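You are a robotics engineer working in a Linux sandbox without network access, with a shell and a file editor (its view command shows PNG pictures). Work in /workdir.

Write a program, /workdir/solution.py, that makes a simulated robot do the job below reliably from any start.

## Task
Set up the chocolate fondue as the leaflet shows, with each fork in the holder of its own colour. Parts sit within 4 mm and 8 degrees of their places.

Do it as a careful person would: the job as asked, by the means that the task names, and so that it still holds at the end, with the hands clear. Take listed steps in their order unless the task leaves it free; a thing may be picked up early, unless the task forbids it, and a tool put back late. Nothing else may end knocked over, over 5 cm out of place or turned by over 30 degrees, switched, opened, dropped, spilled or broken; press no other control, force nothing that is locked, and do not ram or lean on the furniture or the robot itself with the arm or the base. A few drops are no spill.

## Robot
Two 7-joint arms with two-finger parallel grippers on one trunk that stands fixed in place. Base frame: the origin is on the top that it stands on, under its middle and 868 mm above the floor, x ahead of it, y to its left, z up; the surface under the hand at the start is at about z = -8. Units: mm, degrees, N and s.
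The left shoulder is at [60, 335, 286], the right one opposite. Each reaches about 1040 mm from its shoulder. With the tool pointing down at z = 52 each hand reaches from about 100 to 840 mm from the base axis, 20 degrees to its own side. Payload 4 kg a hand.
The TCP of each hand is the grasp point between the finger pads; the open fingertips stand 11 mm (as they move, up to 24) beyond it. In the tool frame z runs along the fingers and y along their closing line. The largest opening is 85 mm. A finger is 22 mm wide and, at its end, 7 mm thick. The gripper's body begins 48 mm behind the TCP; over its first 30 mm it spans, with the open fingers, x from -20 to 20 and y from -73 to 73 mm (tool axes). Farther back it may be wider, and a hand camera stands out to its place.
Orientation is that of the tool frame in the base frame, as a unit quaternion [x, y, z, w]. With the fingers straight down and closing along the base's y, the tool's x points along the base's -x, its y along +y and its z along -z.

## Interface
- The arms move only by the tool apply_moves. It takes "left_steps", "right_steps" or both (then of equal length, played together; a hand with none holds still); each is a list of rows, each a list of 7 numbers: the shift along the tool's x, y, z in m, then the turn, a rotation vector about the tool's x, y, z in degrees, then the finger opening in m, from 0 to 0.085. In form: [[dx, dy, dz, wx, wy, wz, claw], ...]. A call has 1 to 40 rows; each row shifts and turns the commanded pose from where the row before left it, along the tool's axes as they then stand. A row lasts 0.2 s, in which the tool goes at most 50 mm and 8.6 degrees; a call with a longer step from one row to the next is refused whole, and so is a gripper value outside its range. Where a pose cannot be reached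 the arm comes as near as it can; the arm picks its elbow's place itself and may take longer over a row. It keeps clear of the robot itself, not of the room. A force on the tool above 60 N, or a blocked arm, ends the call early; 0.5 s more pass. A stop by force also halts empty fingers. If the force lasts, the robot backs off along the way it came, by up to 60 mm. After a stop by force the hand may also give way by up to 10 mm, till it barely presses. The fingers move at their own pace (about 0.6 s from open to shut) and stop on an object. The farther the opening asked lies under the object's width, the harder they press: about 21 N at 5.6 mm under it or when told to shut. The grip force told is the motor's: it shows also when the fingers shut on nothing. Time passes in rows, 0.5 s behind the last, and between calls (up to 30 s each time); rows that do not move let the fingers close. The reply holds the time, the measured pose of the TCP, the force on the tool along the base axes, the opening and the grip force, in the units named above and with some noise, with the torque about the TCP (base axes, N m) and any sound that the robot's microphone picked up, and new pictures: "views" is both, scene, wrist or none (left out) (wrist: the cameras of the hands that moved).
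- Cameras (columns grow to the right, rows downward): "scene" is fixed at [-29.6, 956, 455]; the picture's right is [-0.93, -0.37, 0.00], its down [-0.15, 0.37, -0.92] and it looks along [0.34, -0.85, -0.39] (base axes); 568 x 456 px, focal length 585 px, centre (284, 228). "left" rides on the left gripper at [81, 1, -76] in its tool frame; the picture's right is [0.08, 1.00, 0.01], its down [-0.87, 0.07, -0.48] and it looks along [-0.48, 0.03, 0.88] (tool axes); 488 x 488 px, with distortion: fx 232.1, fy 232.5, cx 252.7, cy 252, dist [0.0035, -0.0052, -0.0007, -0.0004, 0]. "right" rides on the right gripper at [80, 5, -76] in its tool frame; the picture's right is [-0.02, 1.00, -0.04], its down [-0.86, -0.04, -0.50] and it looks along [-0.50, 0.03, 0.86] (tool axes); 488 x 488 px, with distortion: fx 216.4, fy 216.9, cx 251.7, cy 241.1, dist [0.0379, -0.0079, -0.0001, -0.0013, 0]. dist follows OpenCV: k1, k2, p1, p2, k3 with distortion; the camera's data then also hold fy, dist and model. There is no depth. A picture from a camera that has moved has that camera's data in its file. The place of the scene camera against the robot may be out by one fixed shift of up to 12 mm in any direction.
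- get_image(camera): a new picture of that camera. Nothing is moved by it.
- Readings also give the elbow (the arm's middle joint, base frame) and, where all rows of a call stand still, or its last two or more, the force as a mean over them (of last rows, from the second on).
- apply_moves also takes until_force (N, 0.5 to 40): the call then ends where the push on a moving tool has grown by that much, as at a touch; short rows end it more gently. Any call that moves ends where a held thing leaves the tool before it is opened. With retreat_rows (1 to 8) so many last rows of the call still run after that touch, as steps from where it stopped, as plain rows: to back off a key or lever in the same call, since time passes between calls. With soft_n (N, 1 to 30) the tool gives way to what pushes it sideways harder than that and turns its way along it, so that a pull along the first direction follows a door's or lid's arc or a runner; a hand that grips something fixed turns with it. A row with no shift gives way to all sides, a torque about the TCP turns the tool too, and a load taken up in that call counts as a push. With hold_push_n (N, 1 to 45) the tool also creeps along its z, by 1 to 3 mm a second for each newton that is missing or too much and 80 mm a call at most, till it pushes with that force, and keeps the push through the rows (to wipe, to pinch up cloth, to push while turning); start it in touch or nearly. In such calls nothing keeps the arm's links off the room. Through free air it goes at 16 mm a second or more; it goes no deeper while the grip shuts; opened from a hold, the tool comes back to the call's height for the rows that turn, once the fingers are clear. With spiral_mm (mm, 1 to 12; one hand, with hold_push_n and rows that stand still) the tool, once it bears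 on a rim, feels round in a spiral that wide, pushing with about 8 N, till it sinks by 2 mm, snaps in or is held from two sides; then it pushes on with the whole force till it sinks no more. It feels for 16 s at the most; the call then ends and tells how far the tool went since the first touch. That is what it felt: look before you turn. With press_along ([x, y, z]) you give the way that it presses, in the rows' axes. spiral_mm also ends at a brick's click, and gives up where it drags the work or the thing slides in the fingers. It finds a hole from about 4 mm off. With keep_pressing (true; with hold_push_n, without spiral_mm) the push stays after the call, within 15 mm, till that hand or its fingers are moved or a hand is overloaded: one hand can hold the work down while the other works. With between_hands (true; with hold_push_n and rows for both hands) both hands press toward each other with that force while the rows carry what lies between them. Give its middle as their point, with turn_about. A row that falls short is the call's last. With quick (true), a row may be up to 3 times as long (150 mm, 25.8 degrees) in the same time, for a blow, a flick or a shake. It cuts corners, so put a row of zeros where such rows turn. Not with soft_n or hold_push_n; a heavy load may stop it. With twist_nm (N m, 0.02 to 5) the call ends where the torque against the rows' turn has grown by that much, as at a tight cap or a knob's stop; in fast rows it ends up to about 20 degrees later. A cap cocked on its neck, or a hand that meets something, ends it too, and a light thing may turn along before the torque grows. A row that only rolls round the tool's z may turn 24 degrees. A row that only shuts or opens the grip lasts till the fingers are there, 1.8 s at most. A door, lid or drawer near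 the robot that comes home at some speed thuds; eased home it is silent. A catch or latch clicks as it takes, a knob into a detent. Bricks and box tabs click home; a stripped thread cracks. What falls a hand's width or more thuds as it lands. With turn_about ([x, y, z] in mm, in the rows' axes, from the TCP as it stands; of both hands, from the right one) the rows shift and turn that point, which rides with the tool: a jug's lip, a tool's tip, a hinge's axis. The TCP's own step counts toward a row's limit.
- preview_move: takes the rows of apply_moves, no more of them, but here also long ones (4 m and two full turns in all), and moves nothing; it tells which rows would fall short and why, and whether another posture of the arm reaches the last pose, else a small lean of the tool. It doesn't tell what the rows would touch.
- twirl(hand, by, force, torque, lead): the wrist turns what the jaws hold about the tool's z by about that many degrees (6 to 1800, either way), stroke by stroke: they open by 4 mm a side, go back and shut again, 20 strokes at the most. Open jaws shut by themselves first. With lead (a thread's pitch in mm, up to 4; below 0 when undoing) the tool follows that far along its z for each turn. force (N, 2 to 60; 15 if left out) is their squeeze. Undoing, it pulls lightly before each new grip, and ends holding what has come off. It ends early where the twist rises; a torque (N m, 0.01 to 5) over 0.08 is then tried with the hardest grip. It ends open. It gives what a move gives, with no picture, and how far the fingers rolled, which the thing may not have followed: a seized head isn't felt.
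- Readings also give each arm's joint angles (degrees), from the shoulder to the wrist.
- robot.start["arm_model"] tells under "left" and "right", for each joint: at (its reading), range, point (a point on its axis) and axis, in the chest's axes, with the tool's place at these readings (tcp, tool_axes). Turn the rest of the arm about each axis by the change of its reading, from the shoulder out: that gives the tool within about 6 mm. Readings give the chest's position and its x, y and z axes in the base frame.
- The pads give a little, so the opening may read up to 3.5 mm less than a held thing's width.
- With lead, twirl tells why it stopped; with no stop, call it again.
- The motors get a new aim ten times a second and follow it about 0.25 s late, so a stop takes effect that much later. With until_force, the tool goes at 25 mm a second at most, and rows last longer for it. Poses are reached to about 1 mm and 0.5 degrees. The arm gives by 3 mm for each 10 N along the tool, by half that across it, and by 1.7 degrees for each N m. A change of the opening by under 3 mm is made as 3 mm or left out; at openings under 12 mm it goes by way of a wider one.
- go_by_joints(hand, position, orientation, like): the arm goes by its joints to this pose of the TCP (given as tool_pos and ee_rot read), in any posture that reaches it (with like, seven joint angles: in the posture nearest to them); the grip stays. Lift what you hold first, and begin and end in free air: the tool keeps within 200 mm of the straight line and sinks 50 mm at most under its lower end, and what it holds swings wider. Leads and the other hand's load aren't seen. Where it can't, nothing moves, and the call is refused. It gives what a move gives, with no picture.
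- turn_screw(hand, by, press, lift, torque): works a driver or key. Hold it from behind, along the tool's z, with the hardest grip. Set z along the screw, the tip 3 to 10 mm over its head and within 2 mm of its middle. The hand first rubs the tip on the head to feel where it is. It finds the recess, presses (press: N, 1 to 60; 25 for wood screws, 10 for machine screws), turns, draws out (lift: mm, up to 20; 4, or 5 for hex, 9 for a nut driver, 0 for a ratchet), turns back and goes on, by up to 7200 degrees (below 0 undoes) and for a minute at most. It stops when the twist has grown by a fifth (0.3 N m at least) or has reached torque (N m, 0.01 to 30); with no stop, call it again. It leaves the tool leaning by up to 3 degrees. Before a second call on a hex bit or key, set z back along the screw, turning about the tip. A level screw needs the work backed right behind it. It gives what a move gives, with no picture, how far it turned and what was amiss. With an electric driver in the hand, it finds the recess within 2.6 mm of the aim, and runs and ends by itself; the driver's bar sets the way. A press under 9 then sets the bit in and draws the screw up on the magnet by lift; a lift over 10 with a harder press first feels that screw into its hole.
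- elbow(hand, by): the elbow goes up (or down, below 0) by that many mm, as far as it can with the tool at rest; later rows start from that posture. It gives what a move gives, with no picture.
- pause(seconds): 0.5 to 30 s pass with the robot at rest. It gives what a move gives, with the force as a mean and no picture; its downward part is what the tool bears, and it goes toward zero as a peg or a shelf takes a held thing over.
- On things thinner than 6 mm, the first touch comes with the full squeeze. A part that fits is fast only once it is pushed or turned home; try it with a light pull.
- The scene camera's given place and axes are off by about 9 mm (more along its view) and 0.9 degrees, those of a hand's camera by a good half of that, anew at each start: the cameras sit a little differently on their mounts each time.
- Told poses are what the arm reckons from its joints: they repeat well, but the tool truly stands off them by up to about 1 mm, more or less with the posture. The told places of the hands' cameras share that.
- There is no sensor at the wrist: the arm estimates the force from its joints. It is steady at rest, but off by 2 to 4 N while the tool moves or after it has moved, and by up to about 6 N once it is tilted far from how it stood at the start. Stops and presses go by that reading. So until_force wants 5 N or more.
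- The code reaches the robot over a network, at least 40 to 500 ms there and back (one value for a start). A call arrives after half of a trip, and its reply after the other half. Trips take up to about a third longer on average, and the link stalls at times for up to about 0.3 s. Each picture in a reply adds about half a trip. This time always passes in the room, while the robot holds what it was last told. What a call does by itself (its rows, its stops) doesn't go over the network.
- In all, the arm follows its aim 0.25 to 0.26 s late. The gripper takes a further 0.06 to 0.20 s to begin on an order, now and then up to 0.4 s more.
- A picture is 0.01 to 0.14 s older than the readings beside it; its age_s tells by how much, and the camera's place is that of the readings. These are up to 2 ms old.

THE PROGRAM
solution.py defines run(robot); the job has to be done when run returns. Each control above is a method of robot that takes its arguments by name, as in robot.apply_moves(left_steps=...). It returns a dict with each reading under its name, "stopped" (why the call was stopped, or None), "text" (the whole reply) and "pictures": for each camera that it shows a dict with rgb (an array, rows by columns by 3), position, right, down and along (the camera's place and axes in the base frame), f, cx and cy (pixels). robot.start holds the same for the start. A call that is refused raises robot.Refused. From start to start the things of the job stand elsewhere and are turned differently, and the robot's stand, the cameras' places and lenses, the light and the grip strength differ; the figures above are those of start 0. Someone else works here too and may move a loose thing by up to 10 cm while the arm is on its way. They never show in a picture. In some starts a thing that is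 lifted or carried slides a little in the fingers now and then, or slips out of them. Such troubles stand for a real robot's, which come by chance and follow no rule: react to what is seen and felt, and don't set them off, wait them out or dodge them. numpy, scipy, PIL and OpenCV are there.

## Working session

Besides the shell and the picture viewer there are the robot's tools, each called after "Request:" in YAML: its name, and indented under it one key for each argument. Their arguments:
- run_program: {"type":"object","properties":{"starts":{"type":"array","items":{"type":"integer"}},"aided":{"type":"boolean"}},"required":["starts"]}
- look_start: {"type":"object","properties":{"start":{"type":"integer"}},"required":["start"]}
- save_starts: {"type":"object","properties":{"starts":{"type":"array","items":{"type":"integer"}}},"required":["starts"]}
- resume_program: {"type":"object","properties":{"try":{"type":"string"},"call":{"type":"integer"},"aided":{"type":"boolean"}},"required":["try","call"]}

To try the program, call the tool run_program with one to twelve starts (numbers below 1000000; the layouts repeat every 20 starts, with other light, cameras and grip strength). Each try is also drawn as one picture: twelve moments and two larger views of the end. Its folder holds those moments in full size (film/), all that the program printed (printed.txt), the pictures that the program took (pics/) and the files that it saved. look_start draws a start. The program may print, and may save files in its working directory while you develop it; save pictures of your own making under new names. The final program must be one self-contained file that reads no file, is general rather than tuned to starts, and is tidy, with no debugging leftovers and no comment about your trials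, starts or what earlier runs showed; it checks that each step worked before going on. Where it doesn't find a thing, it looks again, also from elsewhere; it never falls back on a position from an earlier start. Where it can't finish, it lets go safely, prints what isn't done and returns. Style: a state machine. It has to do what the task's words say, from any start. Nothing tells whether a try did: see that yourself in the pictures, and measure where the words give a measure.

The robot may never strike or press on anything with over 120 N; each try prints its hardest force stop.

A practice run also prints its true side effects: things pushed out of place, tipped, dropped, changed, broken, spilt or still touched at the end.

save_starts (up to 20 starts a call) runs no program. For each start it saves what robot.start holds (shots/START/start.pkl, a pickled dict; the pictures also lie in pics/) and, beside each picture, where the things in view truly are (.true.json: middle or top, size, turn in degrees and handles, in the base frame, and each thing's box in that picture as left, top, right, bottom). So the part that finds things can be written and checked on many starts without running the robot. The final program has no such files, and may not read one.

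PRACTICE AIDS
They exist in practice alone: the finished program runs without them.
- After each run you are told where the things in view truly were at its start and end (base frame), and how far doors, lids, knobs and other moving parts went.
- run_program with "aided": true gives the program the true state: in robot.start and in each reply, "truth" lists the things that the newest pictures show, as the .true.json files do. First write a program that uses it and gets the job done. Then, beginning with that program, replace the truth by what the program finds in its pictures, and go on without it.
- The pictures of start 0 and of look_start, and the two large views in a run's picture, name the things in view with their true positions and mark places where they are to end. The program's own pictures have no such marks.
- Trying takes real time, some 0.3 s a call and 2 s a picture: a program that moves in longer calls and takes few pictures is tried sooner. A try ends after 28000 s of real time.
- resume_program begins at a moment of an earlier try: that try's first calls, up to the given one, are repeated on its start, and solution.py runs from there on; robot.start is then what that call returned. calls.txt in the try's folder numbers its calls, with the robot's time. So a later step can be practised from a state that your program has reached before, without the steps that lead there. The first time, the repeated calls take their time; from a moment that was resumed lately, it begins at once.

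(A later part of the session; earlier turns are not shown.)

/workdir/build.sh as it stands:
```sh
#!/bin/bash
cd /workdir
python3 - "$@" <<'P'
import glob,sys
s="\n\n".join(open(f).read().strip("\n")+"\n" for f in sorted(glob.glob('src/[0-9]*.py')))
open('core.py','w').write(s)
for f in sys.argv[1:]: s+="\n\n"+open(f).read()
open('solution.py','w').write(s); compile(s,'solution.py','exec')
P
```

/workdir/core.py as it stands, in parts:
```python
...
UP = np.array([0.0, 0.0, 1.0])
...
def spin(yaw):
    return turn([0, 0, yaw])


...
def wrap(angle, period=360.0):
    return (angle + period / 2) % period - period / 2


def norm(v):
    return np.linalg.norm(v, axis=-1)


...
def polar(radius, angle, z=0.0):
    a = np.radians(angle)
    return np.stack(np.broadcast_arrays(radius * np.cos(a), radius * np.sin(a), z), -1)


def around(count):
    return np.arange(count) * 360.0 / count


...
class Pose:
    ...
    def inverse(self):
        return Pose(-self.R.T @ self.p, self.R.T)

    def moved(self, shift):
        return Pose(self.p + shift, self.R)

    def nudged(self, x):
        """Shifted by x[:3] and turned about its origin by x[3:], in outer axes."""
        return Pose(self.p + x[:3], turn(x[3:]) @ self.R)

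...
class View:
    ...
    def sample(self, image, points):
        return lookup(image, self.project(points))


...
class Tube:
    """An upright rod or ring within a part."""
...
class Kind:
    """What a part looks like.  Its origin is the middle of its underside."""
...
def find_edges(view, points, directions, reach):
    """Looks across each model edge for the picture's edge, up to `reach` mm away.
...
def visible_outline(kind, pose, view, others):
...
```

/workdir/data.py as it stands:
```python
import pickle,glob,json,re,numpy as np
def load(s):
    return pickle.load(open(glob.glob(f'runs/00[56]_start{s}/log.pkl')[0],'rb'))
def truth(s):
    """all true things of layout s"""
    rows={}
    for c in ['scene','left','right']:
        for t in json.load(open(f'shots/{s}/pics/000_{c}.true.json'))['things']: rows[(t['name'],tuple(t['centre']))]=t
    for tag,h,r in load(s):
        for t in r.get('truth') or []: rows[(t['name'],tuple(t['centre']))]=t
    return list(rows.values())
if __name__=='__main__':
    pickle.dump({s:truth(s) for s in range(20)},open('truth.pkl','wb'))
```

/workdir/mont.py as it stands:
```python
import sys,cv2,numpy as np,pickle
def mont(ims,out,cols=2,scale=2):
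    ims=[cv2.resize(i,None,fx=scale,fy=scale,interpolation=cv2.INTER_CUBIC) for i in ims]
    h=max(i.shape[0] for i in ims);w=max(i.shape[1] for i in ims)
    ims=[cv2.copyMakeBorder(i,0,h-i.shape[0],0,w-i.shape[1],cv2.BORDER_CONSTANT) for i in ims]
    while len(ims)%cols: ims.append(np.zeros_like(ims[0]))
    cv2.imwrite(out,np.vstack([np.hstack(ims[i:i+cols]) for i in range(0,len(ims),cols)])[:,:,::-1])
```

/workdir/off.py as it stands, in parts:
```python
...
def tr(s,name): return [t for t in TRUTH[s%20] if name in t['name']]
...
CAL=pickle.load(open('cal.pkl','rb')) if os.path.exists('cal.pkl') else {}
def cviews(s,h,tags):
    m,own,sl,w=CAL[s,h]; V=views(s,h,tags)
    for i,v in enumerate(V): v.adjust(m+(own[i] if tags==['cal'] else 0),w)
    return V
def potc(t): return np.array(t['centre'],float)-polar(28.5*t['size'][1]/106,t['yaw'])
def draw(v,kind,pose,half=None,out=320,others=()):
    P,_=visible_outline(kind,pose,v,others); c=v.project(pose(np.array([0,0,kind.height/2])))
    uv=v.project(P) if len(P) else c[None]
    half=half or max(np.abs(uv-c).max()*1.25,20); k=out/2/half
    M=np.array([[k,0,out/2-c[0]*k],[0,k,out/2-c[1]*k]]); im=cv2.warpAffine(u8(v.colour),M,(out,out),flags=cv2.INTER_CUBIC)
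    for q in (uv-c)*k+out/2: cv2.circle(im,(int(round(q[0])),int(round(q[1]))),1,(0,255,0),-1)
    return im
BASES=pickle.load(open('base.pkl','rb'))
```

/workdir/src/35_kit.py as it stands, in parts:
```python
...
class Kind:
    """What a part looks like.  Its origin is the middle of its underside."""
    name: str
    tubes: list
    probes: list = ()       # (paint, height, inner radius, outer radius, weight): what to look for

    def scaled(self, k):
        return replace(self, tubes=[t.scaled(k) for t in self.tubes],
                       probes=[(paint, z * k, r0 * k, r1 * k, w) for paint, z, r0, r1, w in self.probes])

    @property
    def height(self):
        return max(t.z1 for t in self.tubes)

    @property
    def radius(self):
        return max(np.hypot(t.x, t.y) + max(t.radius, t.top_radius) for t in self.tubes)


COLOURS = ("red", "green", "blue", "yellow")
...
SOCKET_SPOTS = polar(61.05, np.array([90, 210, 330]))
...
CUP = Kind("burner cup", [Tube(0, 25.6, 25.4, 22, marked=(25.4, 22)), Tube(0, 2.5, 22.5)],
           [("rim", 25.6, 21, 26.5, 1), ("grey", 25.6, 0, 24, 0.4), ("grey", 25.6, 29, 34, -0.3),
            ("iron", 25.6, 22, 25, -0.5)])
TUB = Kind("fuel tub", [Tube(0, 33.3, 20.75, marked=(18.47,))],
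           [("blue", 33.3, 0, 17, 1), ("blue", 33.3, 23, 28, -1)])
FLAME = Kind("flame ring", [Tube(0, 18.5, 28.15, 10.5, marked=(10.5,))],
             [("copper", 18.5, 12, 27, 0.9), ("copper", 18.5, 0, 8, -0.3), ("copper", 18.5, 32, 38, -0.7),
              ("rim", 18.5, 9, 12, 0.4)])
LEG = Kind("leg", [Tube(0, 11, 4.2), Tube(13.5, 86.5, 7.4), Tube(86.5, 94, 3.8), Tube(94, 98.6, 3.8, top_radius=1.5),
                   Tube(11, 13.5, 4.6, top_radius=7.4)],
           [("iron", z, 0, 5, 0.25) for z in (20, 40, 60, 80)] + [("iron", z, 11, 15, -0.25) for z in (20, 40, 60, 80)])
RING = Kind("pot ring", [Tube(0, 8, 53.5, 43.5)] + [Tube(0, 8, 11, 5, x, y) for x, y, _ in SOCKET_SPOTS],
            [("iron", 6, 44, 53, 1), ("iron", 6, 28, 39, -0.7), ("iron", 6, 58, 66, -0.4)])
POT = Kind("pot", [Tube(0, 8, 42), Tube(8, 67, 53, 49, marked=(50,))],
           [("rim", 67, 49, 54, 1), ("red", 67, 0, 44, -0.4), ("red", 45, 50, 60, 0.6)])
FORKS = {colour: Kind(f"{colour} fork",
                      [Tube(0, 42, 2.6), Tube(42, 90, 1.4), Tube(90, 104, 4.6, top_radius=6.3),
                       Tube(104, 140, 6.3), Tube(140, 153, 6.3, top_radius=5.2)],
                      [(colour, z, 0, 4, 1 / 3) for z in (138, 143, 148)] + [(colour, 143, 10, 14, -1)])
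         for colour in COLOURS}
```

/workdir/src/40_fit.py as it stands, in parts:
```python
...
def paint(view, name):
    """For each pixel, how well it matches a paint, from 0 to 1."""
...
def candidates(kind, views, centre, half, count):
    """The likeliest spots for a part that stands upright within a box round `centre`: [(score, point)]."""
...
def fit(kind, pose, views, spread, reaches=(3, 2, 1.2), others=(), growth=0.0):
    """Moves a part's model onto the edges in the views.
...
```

```bash
cd /workdir && python3 - <<'E'
p='src/35_kit.py'; s=open(p).read()
s=s.replace('''    probes: list = ()       # (paint, height, inner radius, outer radius, weight): what to look for

    def scaled(self, k):
        return replace(self, tubes=[t.scaled(k) for t in self.tubes],
''','''    probes: list = ()       # (paint, height, inner radius, outer radius, weight): what to look for
    may_lean: float = 3.0   # how far from upright it is commonly found
    period: float = 0.0     # the turn after which it looks the same; 0 if it is round
    key: tuple = None       # (paint, points, sign): what shows how it is turned

    def scaled(self, k):
        return replace(self, tubes=[t.scaled(k) for t in self.tubes],
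                       key=self.key and (self.key[0], self.key[1] * k, self.key[2]),
''')
s=s.replace('''("blue", 33.3, 23, 28, -1)])''','''("blue", 33.3, 23, 28, -1)], may_lean=25)''')
s=s.replace('''("rim", 18.5, 9, 12, 0.4)])''','''("rim", 18.5, 9, 12, 0.4)], period=45, key=("copper", polar(19.5, around(8), 18.5), -1))''')
s=s.replace('''("iron", 6, 58, 66, -0.4)])''','''("iron", 6, 58, 66, -0.4)], period=120,
            key=("iron", np.concatenate([spot + polar(8, around(8), 6) for spot in SOCKET_SPOTS]), 1))''')
s=s.replace('''("red", 45, 50, 60, 0.6)])''','''("red", 45, 50, 60, 0.6)], may_lean=12, period=360,
           key=("red", np.array([[x, y, 56] for x in range(66, 108, 6) for y in (-7, 0, 7)]), 1))''')
s=s.replace('''[(colour, 143, 10, 14, -1)])''','''[(colour, 143, 10, 14, -1)], may_lean=6)''')
open(p,'w').write(s)
E
cat >> src/40_fit.py <<'E'


def paint_at(views, name, points):
    """How well the views show a paint at each of the points; 0.5 where none sees it."""
    seen = [v.sample(v.clear, points) > 0.99 for v in views]
    return (sum(v.sample(paint(v, name), points) * s for v, s in zip(views, seen)) + 0.005) / (np.sum(seen, 0) + 0.01)


def turned_to_key(kind, pose, views):
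    """The pose, turned about its axis till the part's eyes, dots or handle lie where they are seen."""
    name, points, sign = kind.key
    yaws = np.arange(0, kind.period, 1.0)
    score = sign * paint_at(views, name, np.array([pose(points @ spin(y).T) for y in yaws])).mean(1)
    top = np.clip(score - 0.5 * (score.max() + np.median(score)), 0, None)
    top *= np.abs(wrap(yaws - yaws[score.argmax()], kind.period)) < 20
    phase = np.angle((top * np.exp(2j * np.pi * yaws / kind.period)).sum())
    return pose @ Pose(np.zeros(3), spin(phase * kind.period / (2 * np.pi)))


def settle(kind, point, views, others=()):
    """The best fit of a part near a candidate spot: upright if that fits well, else leaning."""
    pose = Pose(point)
    if kind.key:
        pose = turned_to_key(kind, pose, views)
    best = fit(kind, pose, views, (3, 3, 1, 1, 1, 2), (3, 2, 1.2), others)
    top = Pose(kind.height * UP)
    leans = [np.zeros(3)] + [polar(0.7 * kind.may_lean, a) for a in around(6) if kind.may_lean > 3]
    for lean in leans:
        if best.support > 0.75 and lean.any():
            break
        start = (pose @ top).nudged(np.r_[0, 0, 0, lean]) @ top.inverse()
        tried = fit(kind, start, views, (8, 8, 5, 12, 12, 2), (6, 4, 2.5, 1.5, 1.2), others)
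        if tried.support > best.support + 0.03:
            best = tried
    return replace(best, pose=turned_to_key(kind, best.pose, views)) if kind.key and kind.period != 120 else best
E
./build.sh; cat > t6.py <<'E'
from off import *
import time,sys
KINDS=[(CUP,'cup','left'),(TUB,'fuel','left'),(FLAME,'flame','left'),(LEG,'leg','left'),(RING,'pot ring','left'),(POT,'chocolate pot','right')]+[(FORKS[c],c+' dip','right') for c in COLOURS]
VV={(s,h):cviews(s,h,['zone']) for s in range(20) for h in('left','right')}
out=pickle.load(open('fits.pkl','rb')) if os.path.exists('fits.pkl') else {}
for kind,name,h in [KINDS[int(i)] for i in sys.argv[1]]:
  print(kind.name); o=[]; t0=time.time()
  for s in range(20):
    b,k=BASES[s,h]; V=VV[s,h]; K=kind.scaled(k); zb=b.p[2]-18.2*k+(11.6*k if kind is RING else 0)
    n=3 if kind is LEG else 1
    C=candidates(K,V,[320,b.p[1]+(300 if h=='left' else -300),zb],(200,200),n+1)
    F=[settle(K,p,V) for sc,p in C]; out[s,name]=F[:n]
    TT=[t for t in tr(s,name) if 'centre' in t]; e=[]
    for f in F[:n]:
        c=f.pose(K.height/2*UP); t=min(TT,key=lambda t:norm(c-t['centre'])); d=c-(potc(t) if kind is POT else t['centre'])
        e.append((f.support,norm(d[:2]) if kind is not RING else 0,d[2],f.pose.lean-t['tilt'],wrap(f.pose.yaw-t['yaw'],kind.period) if kind.period else 0))
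    e=np.array(e); w=e[np.abs(e).argmax(0),range(5)]
    o.append(f"{s}:{e[:,0].min():.2f}/{F[n].support:.2f}({w[1]:.1f},{w[2]:.1f},{w[3]:.0f}"+(f",{w[4]:.0f})" if kind.period else ")"))
  print(' '.join(o),round(time.time()-t0))
pickle.dump(out,open('fits.pkl','wb'))
E
time python3 t6.py 0123456789
```

```text
burner cup
0:0.84/0.46(0.2,0.0,1) 1:0.83/0.44(0.8,-0.2,1) 2:0.78/0.44(0.5,-1.1,1) 3:0.79/0.22(0.6,-1.4,1) 4:0.87/0.33(1.2,-0.8,1) 5:0.85/0.33(0.5,0.6,1) 6:0.78/0.35(0.3,-1.2,1) 7:0.85/0.28(0.7,-1.2,0) 8:0.85/0.48(1.0,0.2,0) 9:0.85/0.38(0.5,-0.8,1) 10:0.80/0.45(0.7,-1.7,1) 11:0.86/0.48(0.4,0.1,1) 12:0.86/0.51(0.8,-1.5,1) 13:0.82/0.31(0.6,-0.7,1) 14:0.81/0.28(0.5,-0.4,1) 15:0.81/0.33(1.1,-1.5,4) 16:0.83/0.38(1.0,-1.0,0) 17:0.84/0.33(0.6,-0.8,1) 18:0.84/0.38(0.4,-1.5,0) 19:0.84/0.44(1.0,-0.9,1) 13
fuel tub
0:0.88/0.30(0.3,0.5,0) 1:0.83/0.32(0.6,1.3,-0) 2:0.88/0.18(0.4,-0.0,0) 3:0.76/0.18(0.7,0.4,1) 4:0.72/0.28(1.4,-0.5,1) 5:0.74/0.26(0.3,0.7,0) 6:0.79/0.26(0.6,-0.4,0) 7:0.79/0.29(0.1,-0.9,0) 8:0.84/0.28(1.1,0.1,1) 9:0.80/0.26(0.1,-0.1,1) 10:0.85/0.30(0.6,-0.3,0) 11:0.92/0.26(0.5,0.8,0) 12:0.89/0.33(0.5,0.1,0) 13:0.88/0.22(1.4,-0.7,0) 14:0.64/0.26(0.4,-0.7,0) 15:0.69/0.24(0.3,0.4,0) 16:0.80/0.25(0.5,0.2,0) 17:0.67/0.19(0.7,0.3,0) 18:0.80/0.30(0.6,-0.7,0) 19:0.72/0.32(1.1,-0.6,0) 15
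flame ring
0:0.90/0.37(0.5,-0.8,0,-0) 1:0.92/0.32(0.7,-0.2,0,0) 2:0.91/0.35(0.6,-1.1,0,0) 3:0.92/0.22(0.8,-0.6,0,-0) 4:0.88/0.35(1.4,-1.4,0,-0) 5:0.91/0.23(0.7,0.3,1,0) 6:0.87/0.33(1.0,-1.0,0,0) 7:0.90/0.28(0.8,-0.9,0,-1) 8:0.92/0.25(0.7,-0.4,0,0) 9:0.90/0.31(0.4,-1.3,0,-0) 10:0.87/0.23(0.6,-0.6,0,0) 11:0.91/0.29(0.5,-0.3,0,0) 12:0.92/0.30(0.4,-0.6,0,-0) 13:0.92/0.27(0.5,-0.9,0,-0) 14:0.85/0.19(1.1,-1.3,0,-0) 15:0.90/0.29(0.2,-0.1,0,-0) 16:0.90/0.31(0.6,-1.1,0,-0) 17:0.89/0.25(0.8,-0.3,0,-0) 18:0.91/0.40(0.6,-0.4,1,-0) 19:0.89/0.28(0.9,0.2,0,-1) 14
leg
0:0.88/0.35(0.7,2.1,0) 1:0.87/0.30(0.7,1.5,1) 2:0.90/0.35(0.7,1.2,0) 3:0.85/0.39(0.8,1.1,1) 4:0.93/0.57(1.3,0.3,0) 5:0.88/0.35(0.7,2.1,0) 6:0.86/0.42(0.5,0.6,0) 7:0.92/0.28(0.3,1.3,0) 8:0.93/0.35(1.0,1.0,0) 9:0.91/0.41(0.6,1.2,0) 10:0.90/0.33(0.9,2.2,1) 11:0.93/0.36(0.7,0.6,0) 12:0.91/0.41(0.6,1.0,0) 13:0.83/0.30(0.8,0.4,0) 14:0.88/0.35(0.9,1.0,1) 15:0.80/0.35(1.5,1.3,1) 16:0.89/0.34(0.5,1.8,0) 17:0.85/0.41(0.9,0.7,0) 18:0.88/0.35(0.6,1.1,0) 19:0.95/0.39(1.3,1.2,0) 19
pot ring
0:0.59/0.25(0.0,2.6,0,1) 1:0.62/0.20(0.0,2.2,1,-0) 2:0.60/0.23(0.0,1.9,2,0) 3:0.55/0.28(0.0,1.9,1,0) 4:0.65/0.27(0.0,2.3,2,0) 5:0.60/0.27(0.0,2.2,0,0) 6:0.61/0.28(0.0,1.5,2,0) 7:0.64/0.31(0.0,0.3,1,-1) 8:0.63/0.19(0.0,1.5,1,-0) 9:0.57/0.29(0.0,1.1,1,-1) 10:0.62/0.16(0.0,0.9,1,-0) 11:0.65/0.30(0.0,1.8,1,0) 12:0.63/0.23(0.0,1.2,1,0) 13:0.61/0.18(0.0,1.3,1,-0) 14:0.58/0.24(0.0,0.6,1,0) 15:0.57/0.32(0.0,2.3,1,-0) 16:0.63/0.31(0.0,1.0,1,-0) 17:0.63/0.26(0.0,2.8,2,0) 18:0.63/0.25(0.0,0.8,1,1) 19:0.57/0.19(0.0,1.7,1,0) 15
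pot
0:0.55/0.25(1.0,-0.7,2,1) 1:0.53/0.14(0.7,-1.6,1,0) 2:0.43/0.15(1.4,-2.9,1,0) 3:0.43/0.18(2.8,1.6,3,-0) 4:0.60/0.15(0.7,-2.5,0,0) 5:0.55/0.29(2.5,-2.0,2,1) 6:0.50/0.22(1.2,-2.4,2,1) 7:0.54/0.33(1.7,-2.6,2,-1) 8:0.46/0.25(0.6,-1.5,1,-1) 9:0.60/0.37(0.3,-2.8,1,-0) 10:0.50/0.35(2.5,-2.0,0,1) 11:0.51/0.14(1.7,-2.4,1,1) 12:0.54/0.17(1.5,-2.0,1,0) 13:0.53/0.28(1.2,-1.6,1,-1) 14:0.53/0.18(2.2,-1.0,1,0) 15:0.42/0.13(1.1,-1.6,1,1) 16:0.58/0.40(1.8,-2.3,1,1) 17:0.50/0.25(0.5,-2.7,2,0) 18:0.48/0.38(2.1,0.4,-2,-1) 19:0.49/0.24(3.6,-0.7,1,-0) 34
red fork
0:0.65/0.43(0.4,0.0,0) 1:0.70/0.38(0.4,0.4,0) 2:0.68/0.26(1.2,-0.7,0) 3:0.69/0.23(0.8,-1.1,0) 4:0.70/0.41(0.5,0.7,0) 5:0.71/0.53(0.6,-0.8,0) 6:0.66/0.48(0.9,-0.7,0) 7:0.63/0.40(0.5,-0.5,0) 8:0.64/0.26(1.0,0.2,0) 9:0.65/0.33(0.7,-1.2,0) 10:0.61/0.55(0.1,-0.7,0) 11:0.67/0.48(0.5,-0.1,1) 12:0.75/0.23(0.6,-0.1,0) 13:0.63/0.38(0.6,0.0,0) 14:0.67/0.43(0.6,1.5,0) 15:0.65/0.33(0.4,-1.1,0) 16:0.64/0.34(0.2,-0.8,0) 17:0.67/0.45(0.2,-1.6,0) 18:0.70/0.46(0.5,-1.0,0) 19:0.66/0.32(0.5,-0.5,0) 27
green fork
0:0.74/0.68(0.5,-0.6,0) 1:0.61/0.54(0.8,0.6,0) 2:0.65/0.64(0.9,-0.7,0) 3:0.71/0.53(0.5,-1.0,0) 4:0.63/0.71(0.7,0.2,0) 5:0.74/0.68(0.3,-0.4,0) 6:0.72/0.68(1.2,-0.7,0) 7:0.66/0.67(0.2,1.4,0) 8:0.64/0.63(0.3,0.6,0) 9:0.79/0.71(0.8,-1.5,0) 10:0.60/0.61(0.5,-0.9,0) 11:0.67/0.65(0.4,0.6,0) 12:0.70/0.71(0.5,0.4,0) 13:0.65/0.62(0.7,-0.3,0) 14:0.71/0.71(0.7,4.1,-1) 15:0.65/0.61(0.5,-1.2,0) 16:0.67/0.68(0.7,-0.4,0) 17:0.66/0.64(0.4,-1.5,0) 18:0.69/0.67(0.5,-0.6,0) 19:0.66/0.67(0.4,-0.6,0) 27
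blue fork
0:0.67/0.75(1.1,-0.3,0) 1:0.67/0.68(0.9,-0.1,0) 2:0.64/0.59(0.6,-0.4,0) 3:0.66/0.47(0.6,-1.1,0) 4:0.66/0.66(1.1,-0.5,0) 5:0.71/0.75(0.8,-0.8,0) 6:0.66/0.52(1.0,-0.9,0) 7:0.68/0.66(0.7,-0.6,0) 8:0.61/0.60(0.9,0.2,0) 9:0.66/0.72(0.2,-1.7,0) 10:0.59/0.65(0.4,-0.6,0) 11:0.66/0.67(0.3,0.0,0) 12:0.77/0.59(0.5,-0.6,0) 13:0.59/0.64(0.8,-0.2,0) 14:0.74/0.48(0.2,1.4,0) 15:0.65/0.62(1.0,-0.9,0) 16:0.62/0.66(0.3,-0.5,0) 17:0.69/0.64(0.9,-1.4,0) 18:0.69/0.67(0.6,-0.5,0) 19:0.63/0.67(0.9,-0.6,0) 27
yellow fork
0:0.70/0.30(0.7,-0.5,0) 1:0.66/0.42(0.8,0.1,0) 2:0.63/0.55(0.7,-0.9,0) 3:0.67/0.35(0.1,-0.8,0) 4:0.60/0.37(1.0,-0.7,0) 5:0.67/0.18(0.3,-0.2,0) 6:0.69/0.32(0.7,-0.7,0) 7:0.65/0.41(0.3,-0.4,0) 8:0.56/0.04(1.3,-0.3,1) 9:0.60/0.40(0.1,-0.9,0) 10:0.64/0.51(0.3,-0.3,0) 11:0.60/0.58(0.4,0.3,0) 12:0.71/0.37(0.4,-0.3,0) 13:0.62/0.65(0.2,0.1,0) 14:0.67/0.15(0.8,1.5,0) 15:0.66/0.07(0.3,-1.1,0) 16:0.57/0.35(0.9,-0.6,0) 17:0.61/0.35(0.8,-1.1,0) 18:0.65/0.19(0.8,-0.5,0) 19:0.66/0.52(1.0,-0.4,0) 28
real	3m45.914s
user	3m37.273s
sys	0m9.908s
```

```bash
cd /workdir && cat > t7.py <<'E'
from off import *
F=pickle.load(open('fits.pkl','rb')); ims=[]
for kind,name,h,ss,vi in [(RING,'pot ring','left',(0,9),(1,3)),(POT,'chocolate pot','right',(0,9),(2,3)),(TUB,'fuel','left',(0,14),(1,3))]:
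    for s in ss:
        V=cviews(s,h,['zone'])
        for i in vi: ims.append(draw(V[i],kind.scaled(BASES[s,h][1]),F[s,name][0].pose,out=450))
mont(ims,'v/a.png',4,1)
E
python3 t7.py
```

```text
(no output)
```

View /workdir/v/a.png

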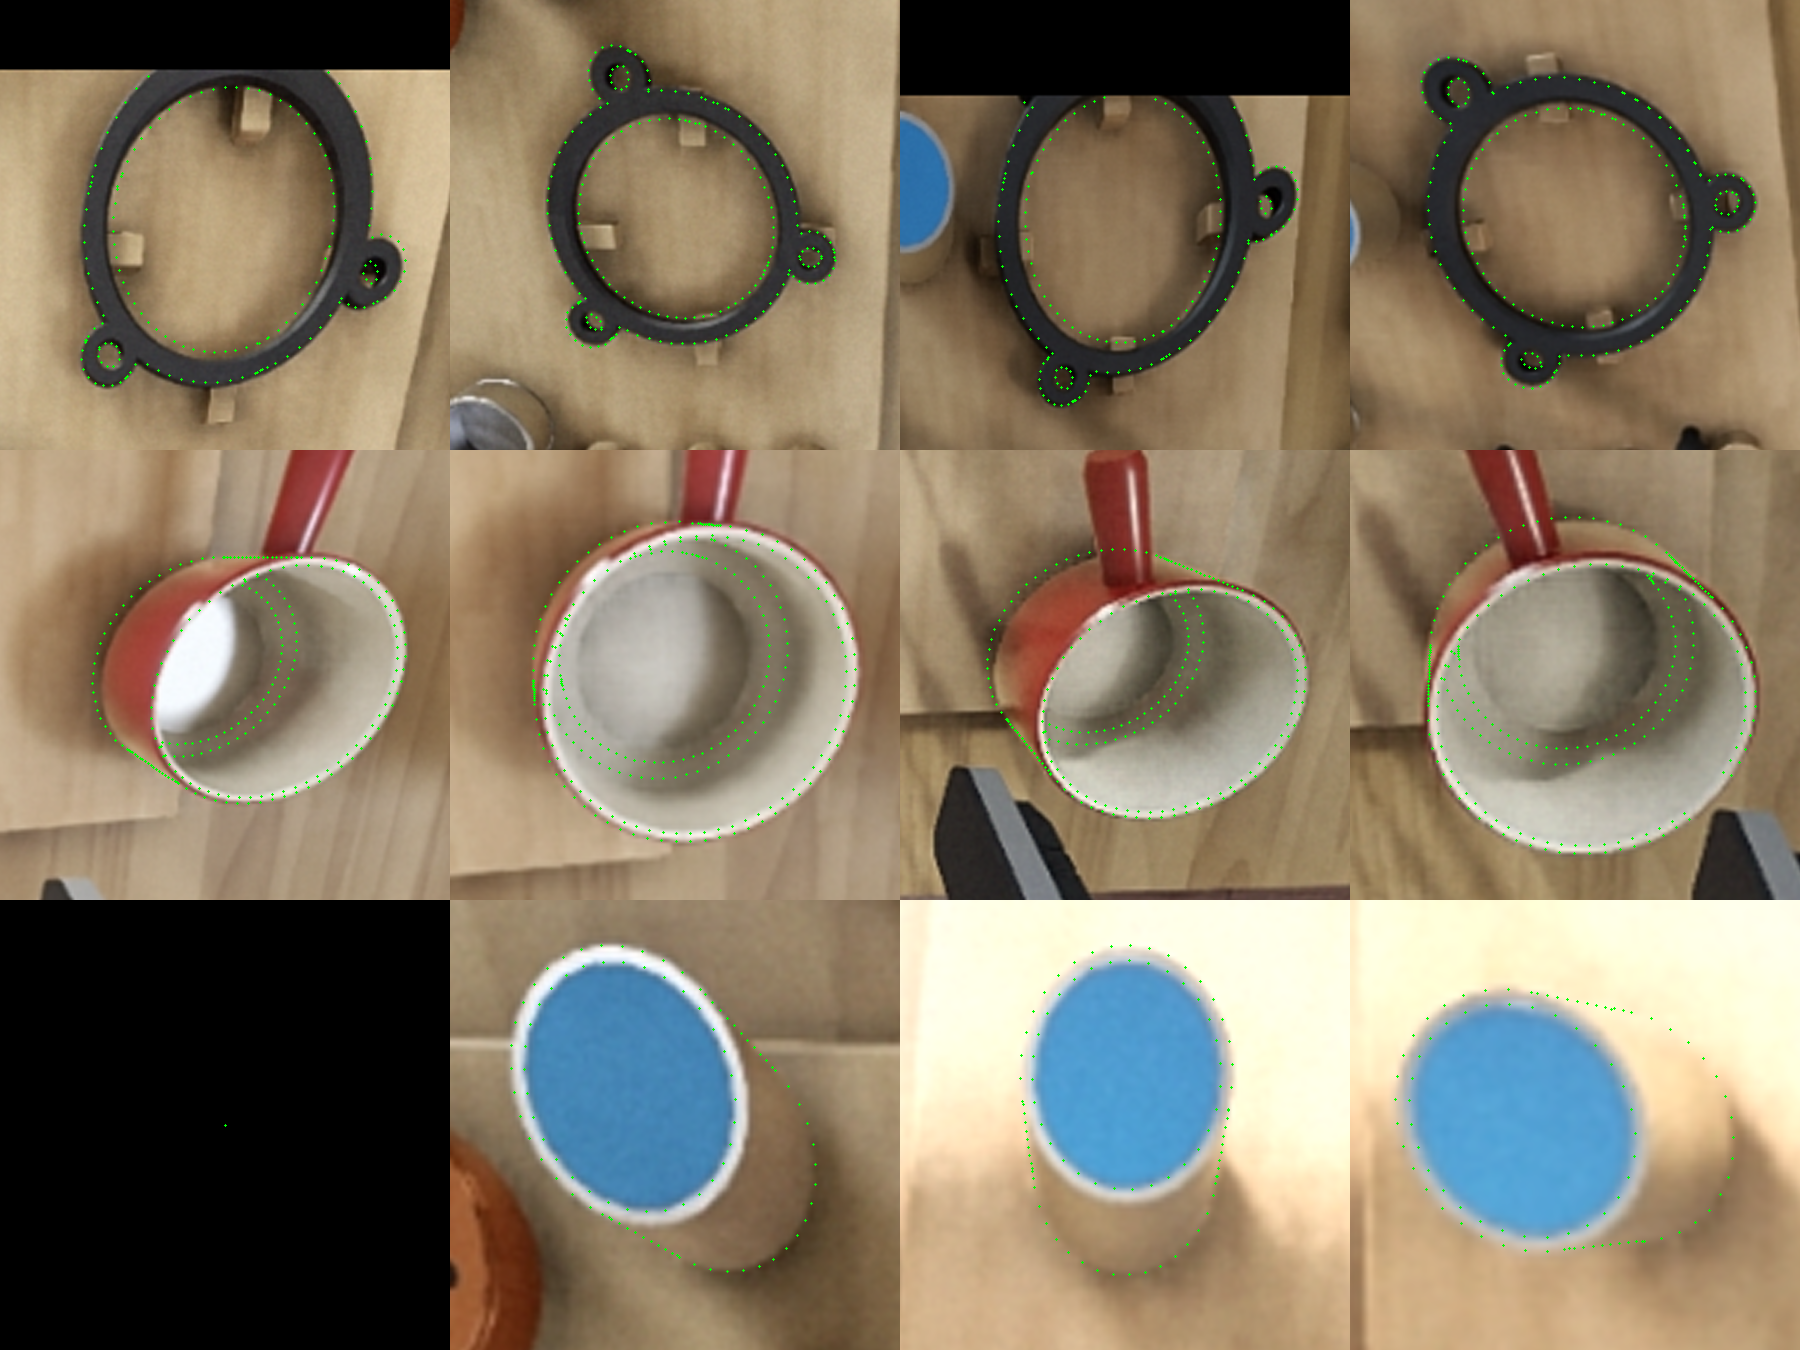

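```bash
cd /workdir
cat > dims.py <<'E'
"""refine model dimensions: coordinate descent on soft support"""
from off import *
import core
def soft(kind,pose,V,others=()):
    tot=0;n=0
    for v in V:
        P,D=visible_outline(kind,pose,v,others)
        if not len(P): continue
        N,ok=find_edges(v,P,D,1.8); e=((P-v.pose.p)*N).sum(1); sc=0.25+0.3*norm(P-v.pose.p)/v.focal[0]
        tot+=(np.exp(-.5*(e/sc)**2)*ok).sum(); n+=len(P)
    return tot/max(n,1)
def refine(make,x,cases,steps=(1,.5,.25),spread=(2,2,.05,.3,.3,1)):
    x=dict(x)
    def ev(x): return np.mean([soft(make(**x).scaled(k),Pose(p.p+x.get('dz',0)*k*UP,p.R),V) for V,p,k in cases])
    for st in steps:
      for rep in range(2):
        for c in cases:
            dz=x.get('dz',0)*c[2]*UP; c[1]=fit(make(**x).scaled(c[2]),c[1].moved(dz),c[0],spread,(2,1.2)).pose.moved(-dz)
        best=ev(x)
        for key in x:
            for sg in(1,-1):
                while True:
                    y=dict(x); y[key]+=sg*st; e=ev(y)
                    if e>best+1e-4: best,x=e,y
                    else: break
      print(round(best,3),{k:round(v,2) for k,v in x.items()},flush=True)
    return x
if __name__=='__main__':
    F=pickle.load(open('fits.pkl','rb'))
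    def cases(name,h,dz=0,ss=(0,3,5,9,12)):
        o=[]
        for s in ss:
            b,k=BASES[s,h]; p=F[s,name][0].pose; o.append([cviews(s,h,['zone']),Pose(np.array([*p.p[:2],b.p[2]+(dz-18.2)*k]),spin(p.yaw)),k])
        return o
    refine(lambda h,r,ri,re,hi,d,dz:Kind('',[Tube(0,h,r,ri)]+[Tube(0,h,re,hi,x,y) for x,y,_ in polar(d,np.array([90,210,330]))]),dict(h=8,r=53.5,ri=45.5,re=11,hi=5,d=61,dz=0),cases('pot ring','left',11.6))
    refine(lambda h,r,a,b,z1,r0:Kind('',[Tube(0,8,42),Tube(8,z1,r0,top_radius=r),Tube(z1,h,r,marked=(a,b))]),dict(h=67,r=53,a=48.5,b=52,z1=18,r0=47),cases('chocolate pot','right'))
    refine(lambda h,r,ri:Kind('',[Tube(0,h,r,ri,marked=(r,ri)),Tube(0,2.5,ri+.5)]),dict(h=25.6,r=25.4,ri=22),cases('cup','left'))
    refine(lambda h,r,ri:Kind('',[Tube(0,h,r,marked=(ri,))]),dict(h=33.3,r=20.75,ri=18.47),cases('fuel','left'))
    refine(lambda h,r,ri:Kind('',[Tube(0,h,r,ri,marked=(ri,))]),dict(h=18.5,r=28.15,ri=10.5),cases('flame','left'))
E
time python3 dims.py
```

```text
0.832 {'h': 8, 'r': 54.5, 'ri': 45.5, 're': 11, 'hi': 5, 'd': 61, 'dz': 0}
0.867 {'h': 7.5, 'r': 55.0, 'ri': 45.5, 're': 11, 'hi': 5, 'd': 61, 'dz': 0}
0.873 {'h': 7.5, 'r': 55.0, 'ri': 45.5, 're': 11.25, 'hi': 5, 'd': 61, 'dz': 0.25}
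0.687 {'h': 67, 'r': 53, 'a': 49.5, 'b': 52, 'z1': 18, 'r0': 47}
0.714 {'h': 66.5, 'r': 53, 'a': 49.5, 'b': 52.5, 'z1': 18, 'r0': 46.5}
0.726 {'h': 66.5, 'r': 52.75, 'a': 49.5, 'b': 52.5, 'z1': 17.25, 'r0': 46.5}
0.691 {'h': 25.6, 'r': 25.4, 'ri': 22}
0.704 {'h': 25.1, 'r': 25.4, 'ri': 22}
0.71 {'h': 24.85, 'r': 25.4, 'ri': 22.25}
0.707 {'h': 33.3, 'r': 20.75, 'ri': 18.47}
0.729 {'h': 33.8, 'r': 20.25, 'ri': 18.47}
0.741 {'h': 33.8, 'r': 20.5, 'ri': 18.22}
0.782 {'h': 17.5, 'r': 28.15, 'ri': 10.5}
0.785 {'h': 17.5, 'r': 28.15, 'ri': 10.5}
0.812 {'h': 17.75, 'r': 27.9, 'ri': 10.5}
real	0m30.902s
user	0m30.636s
sys	0m0.486s
```

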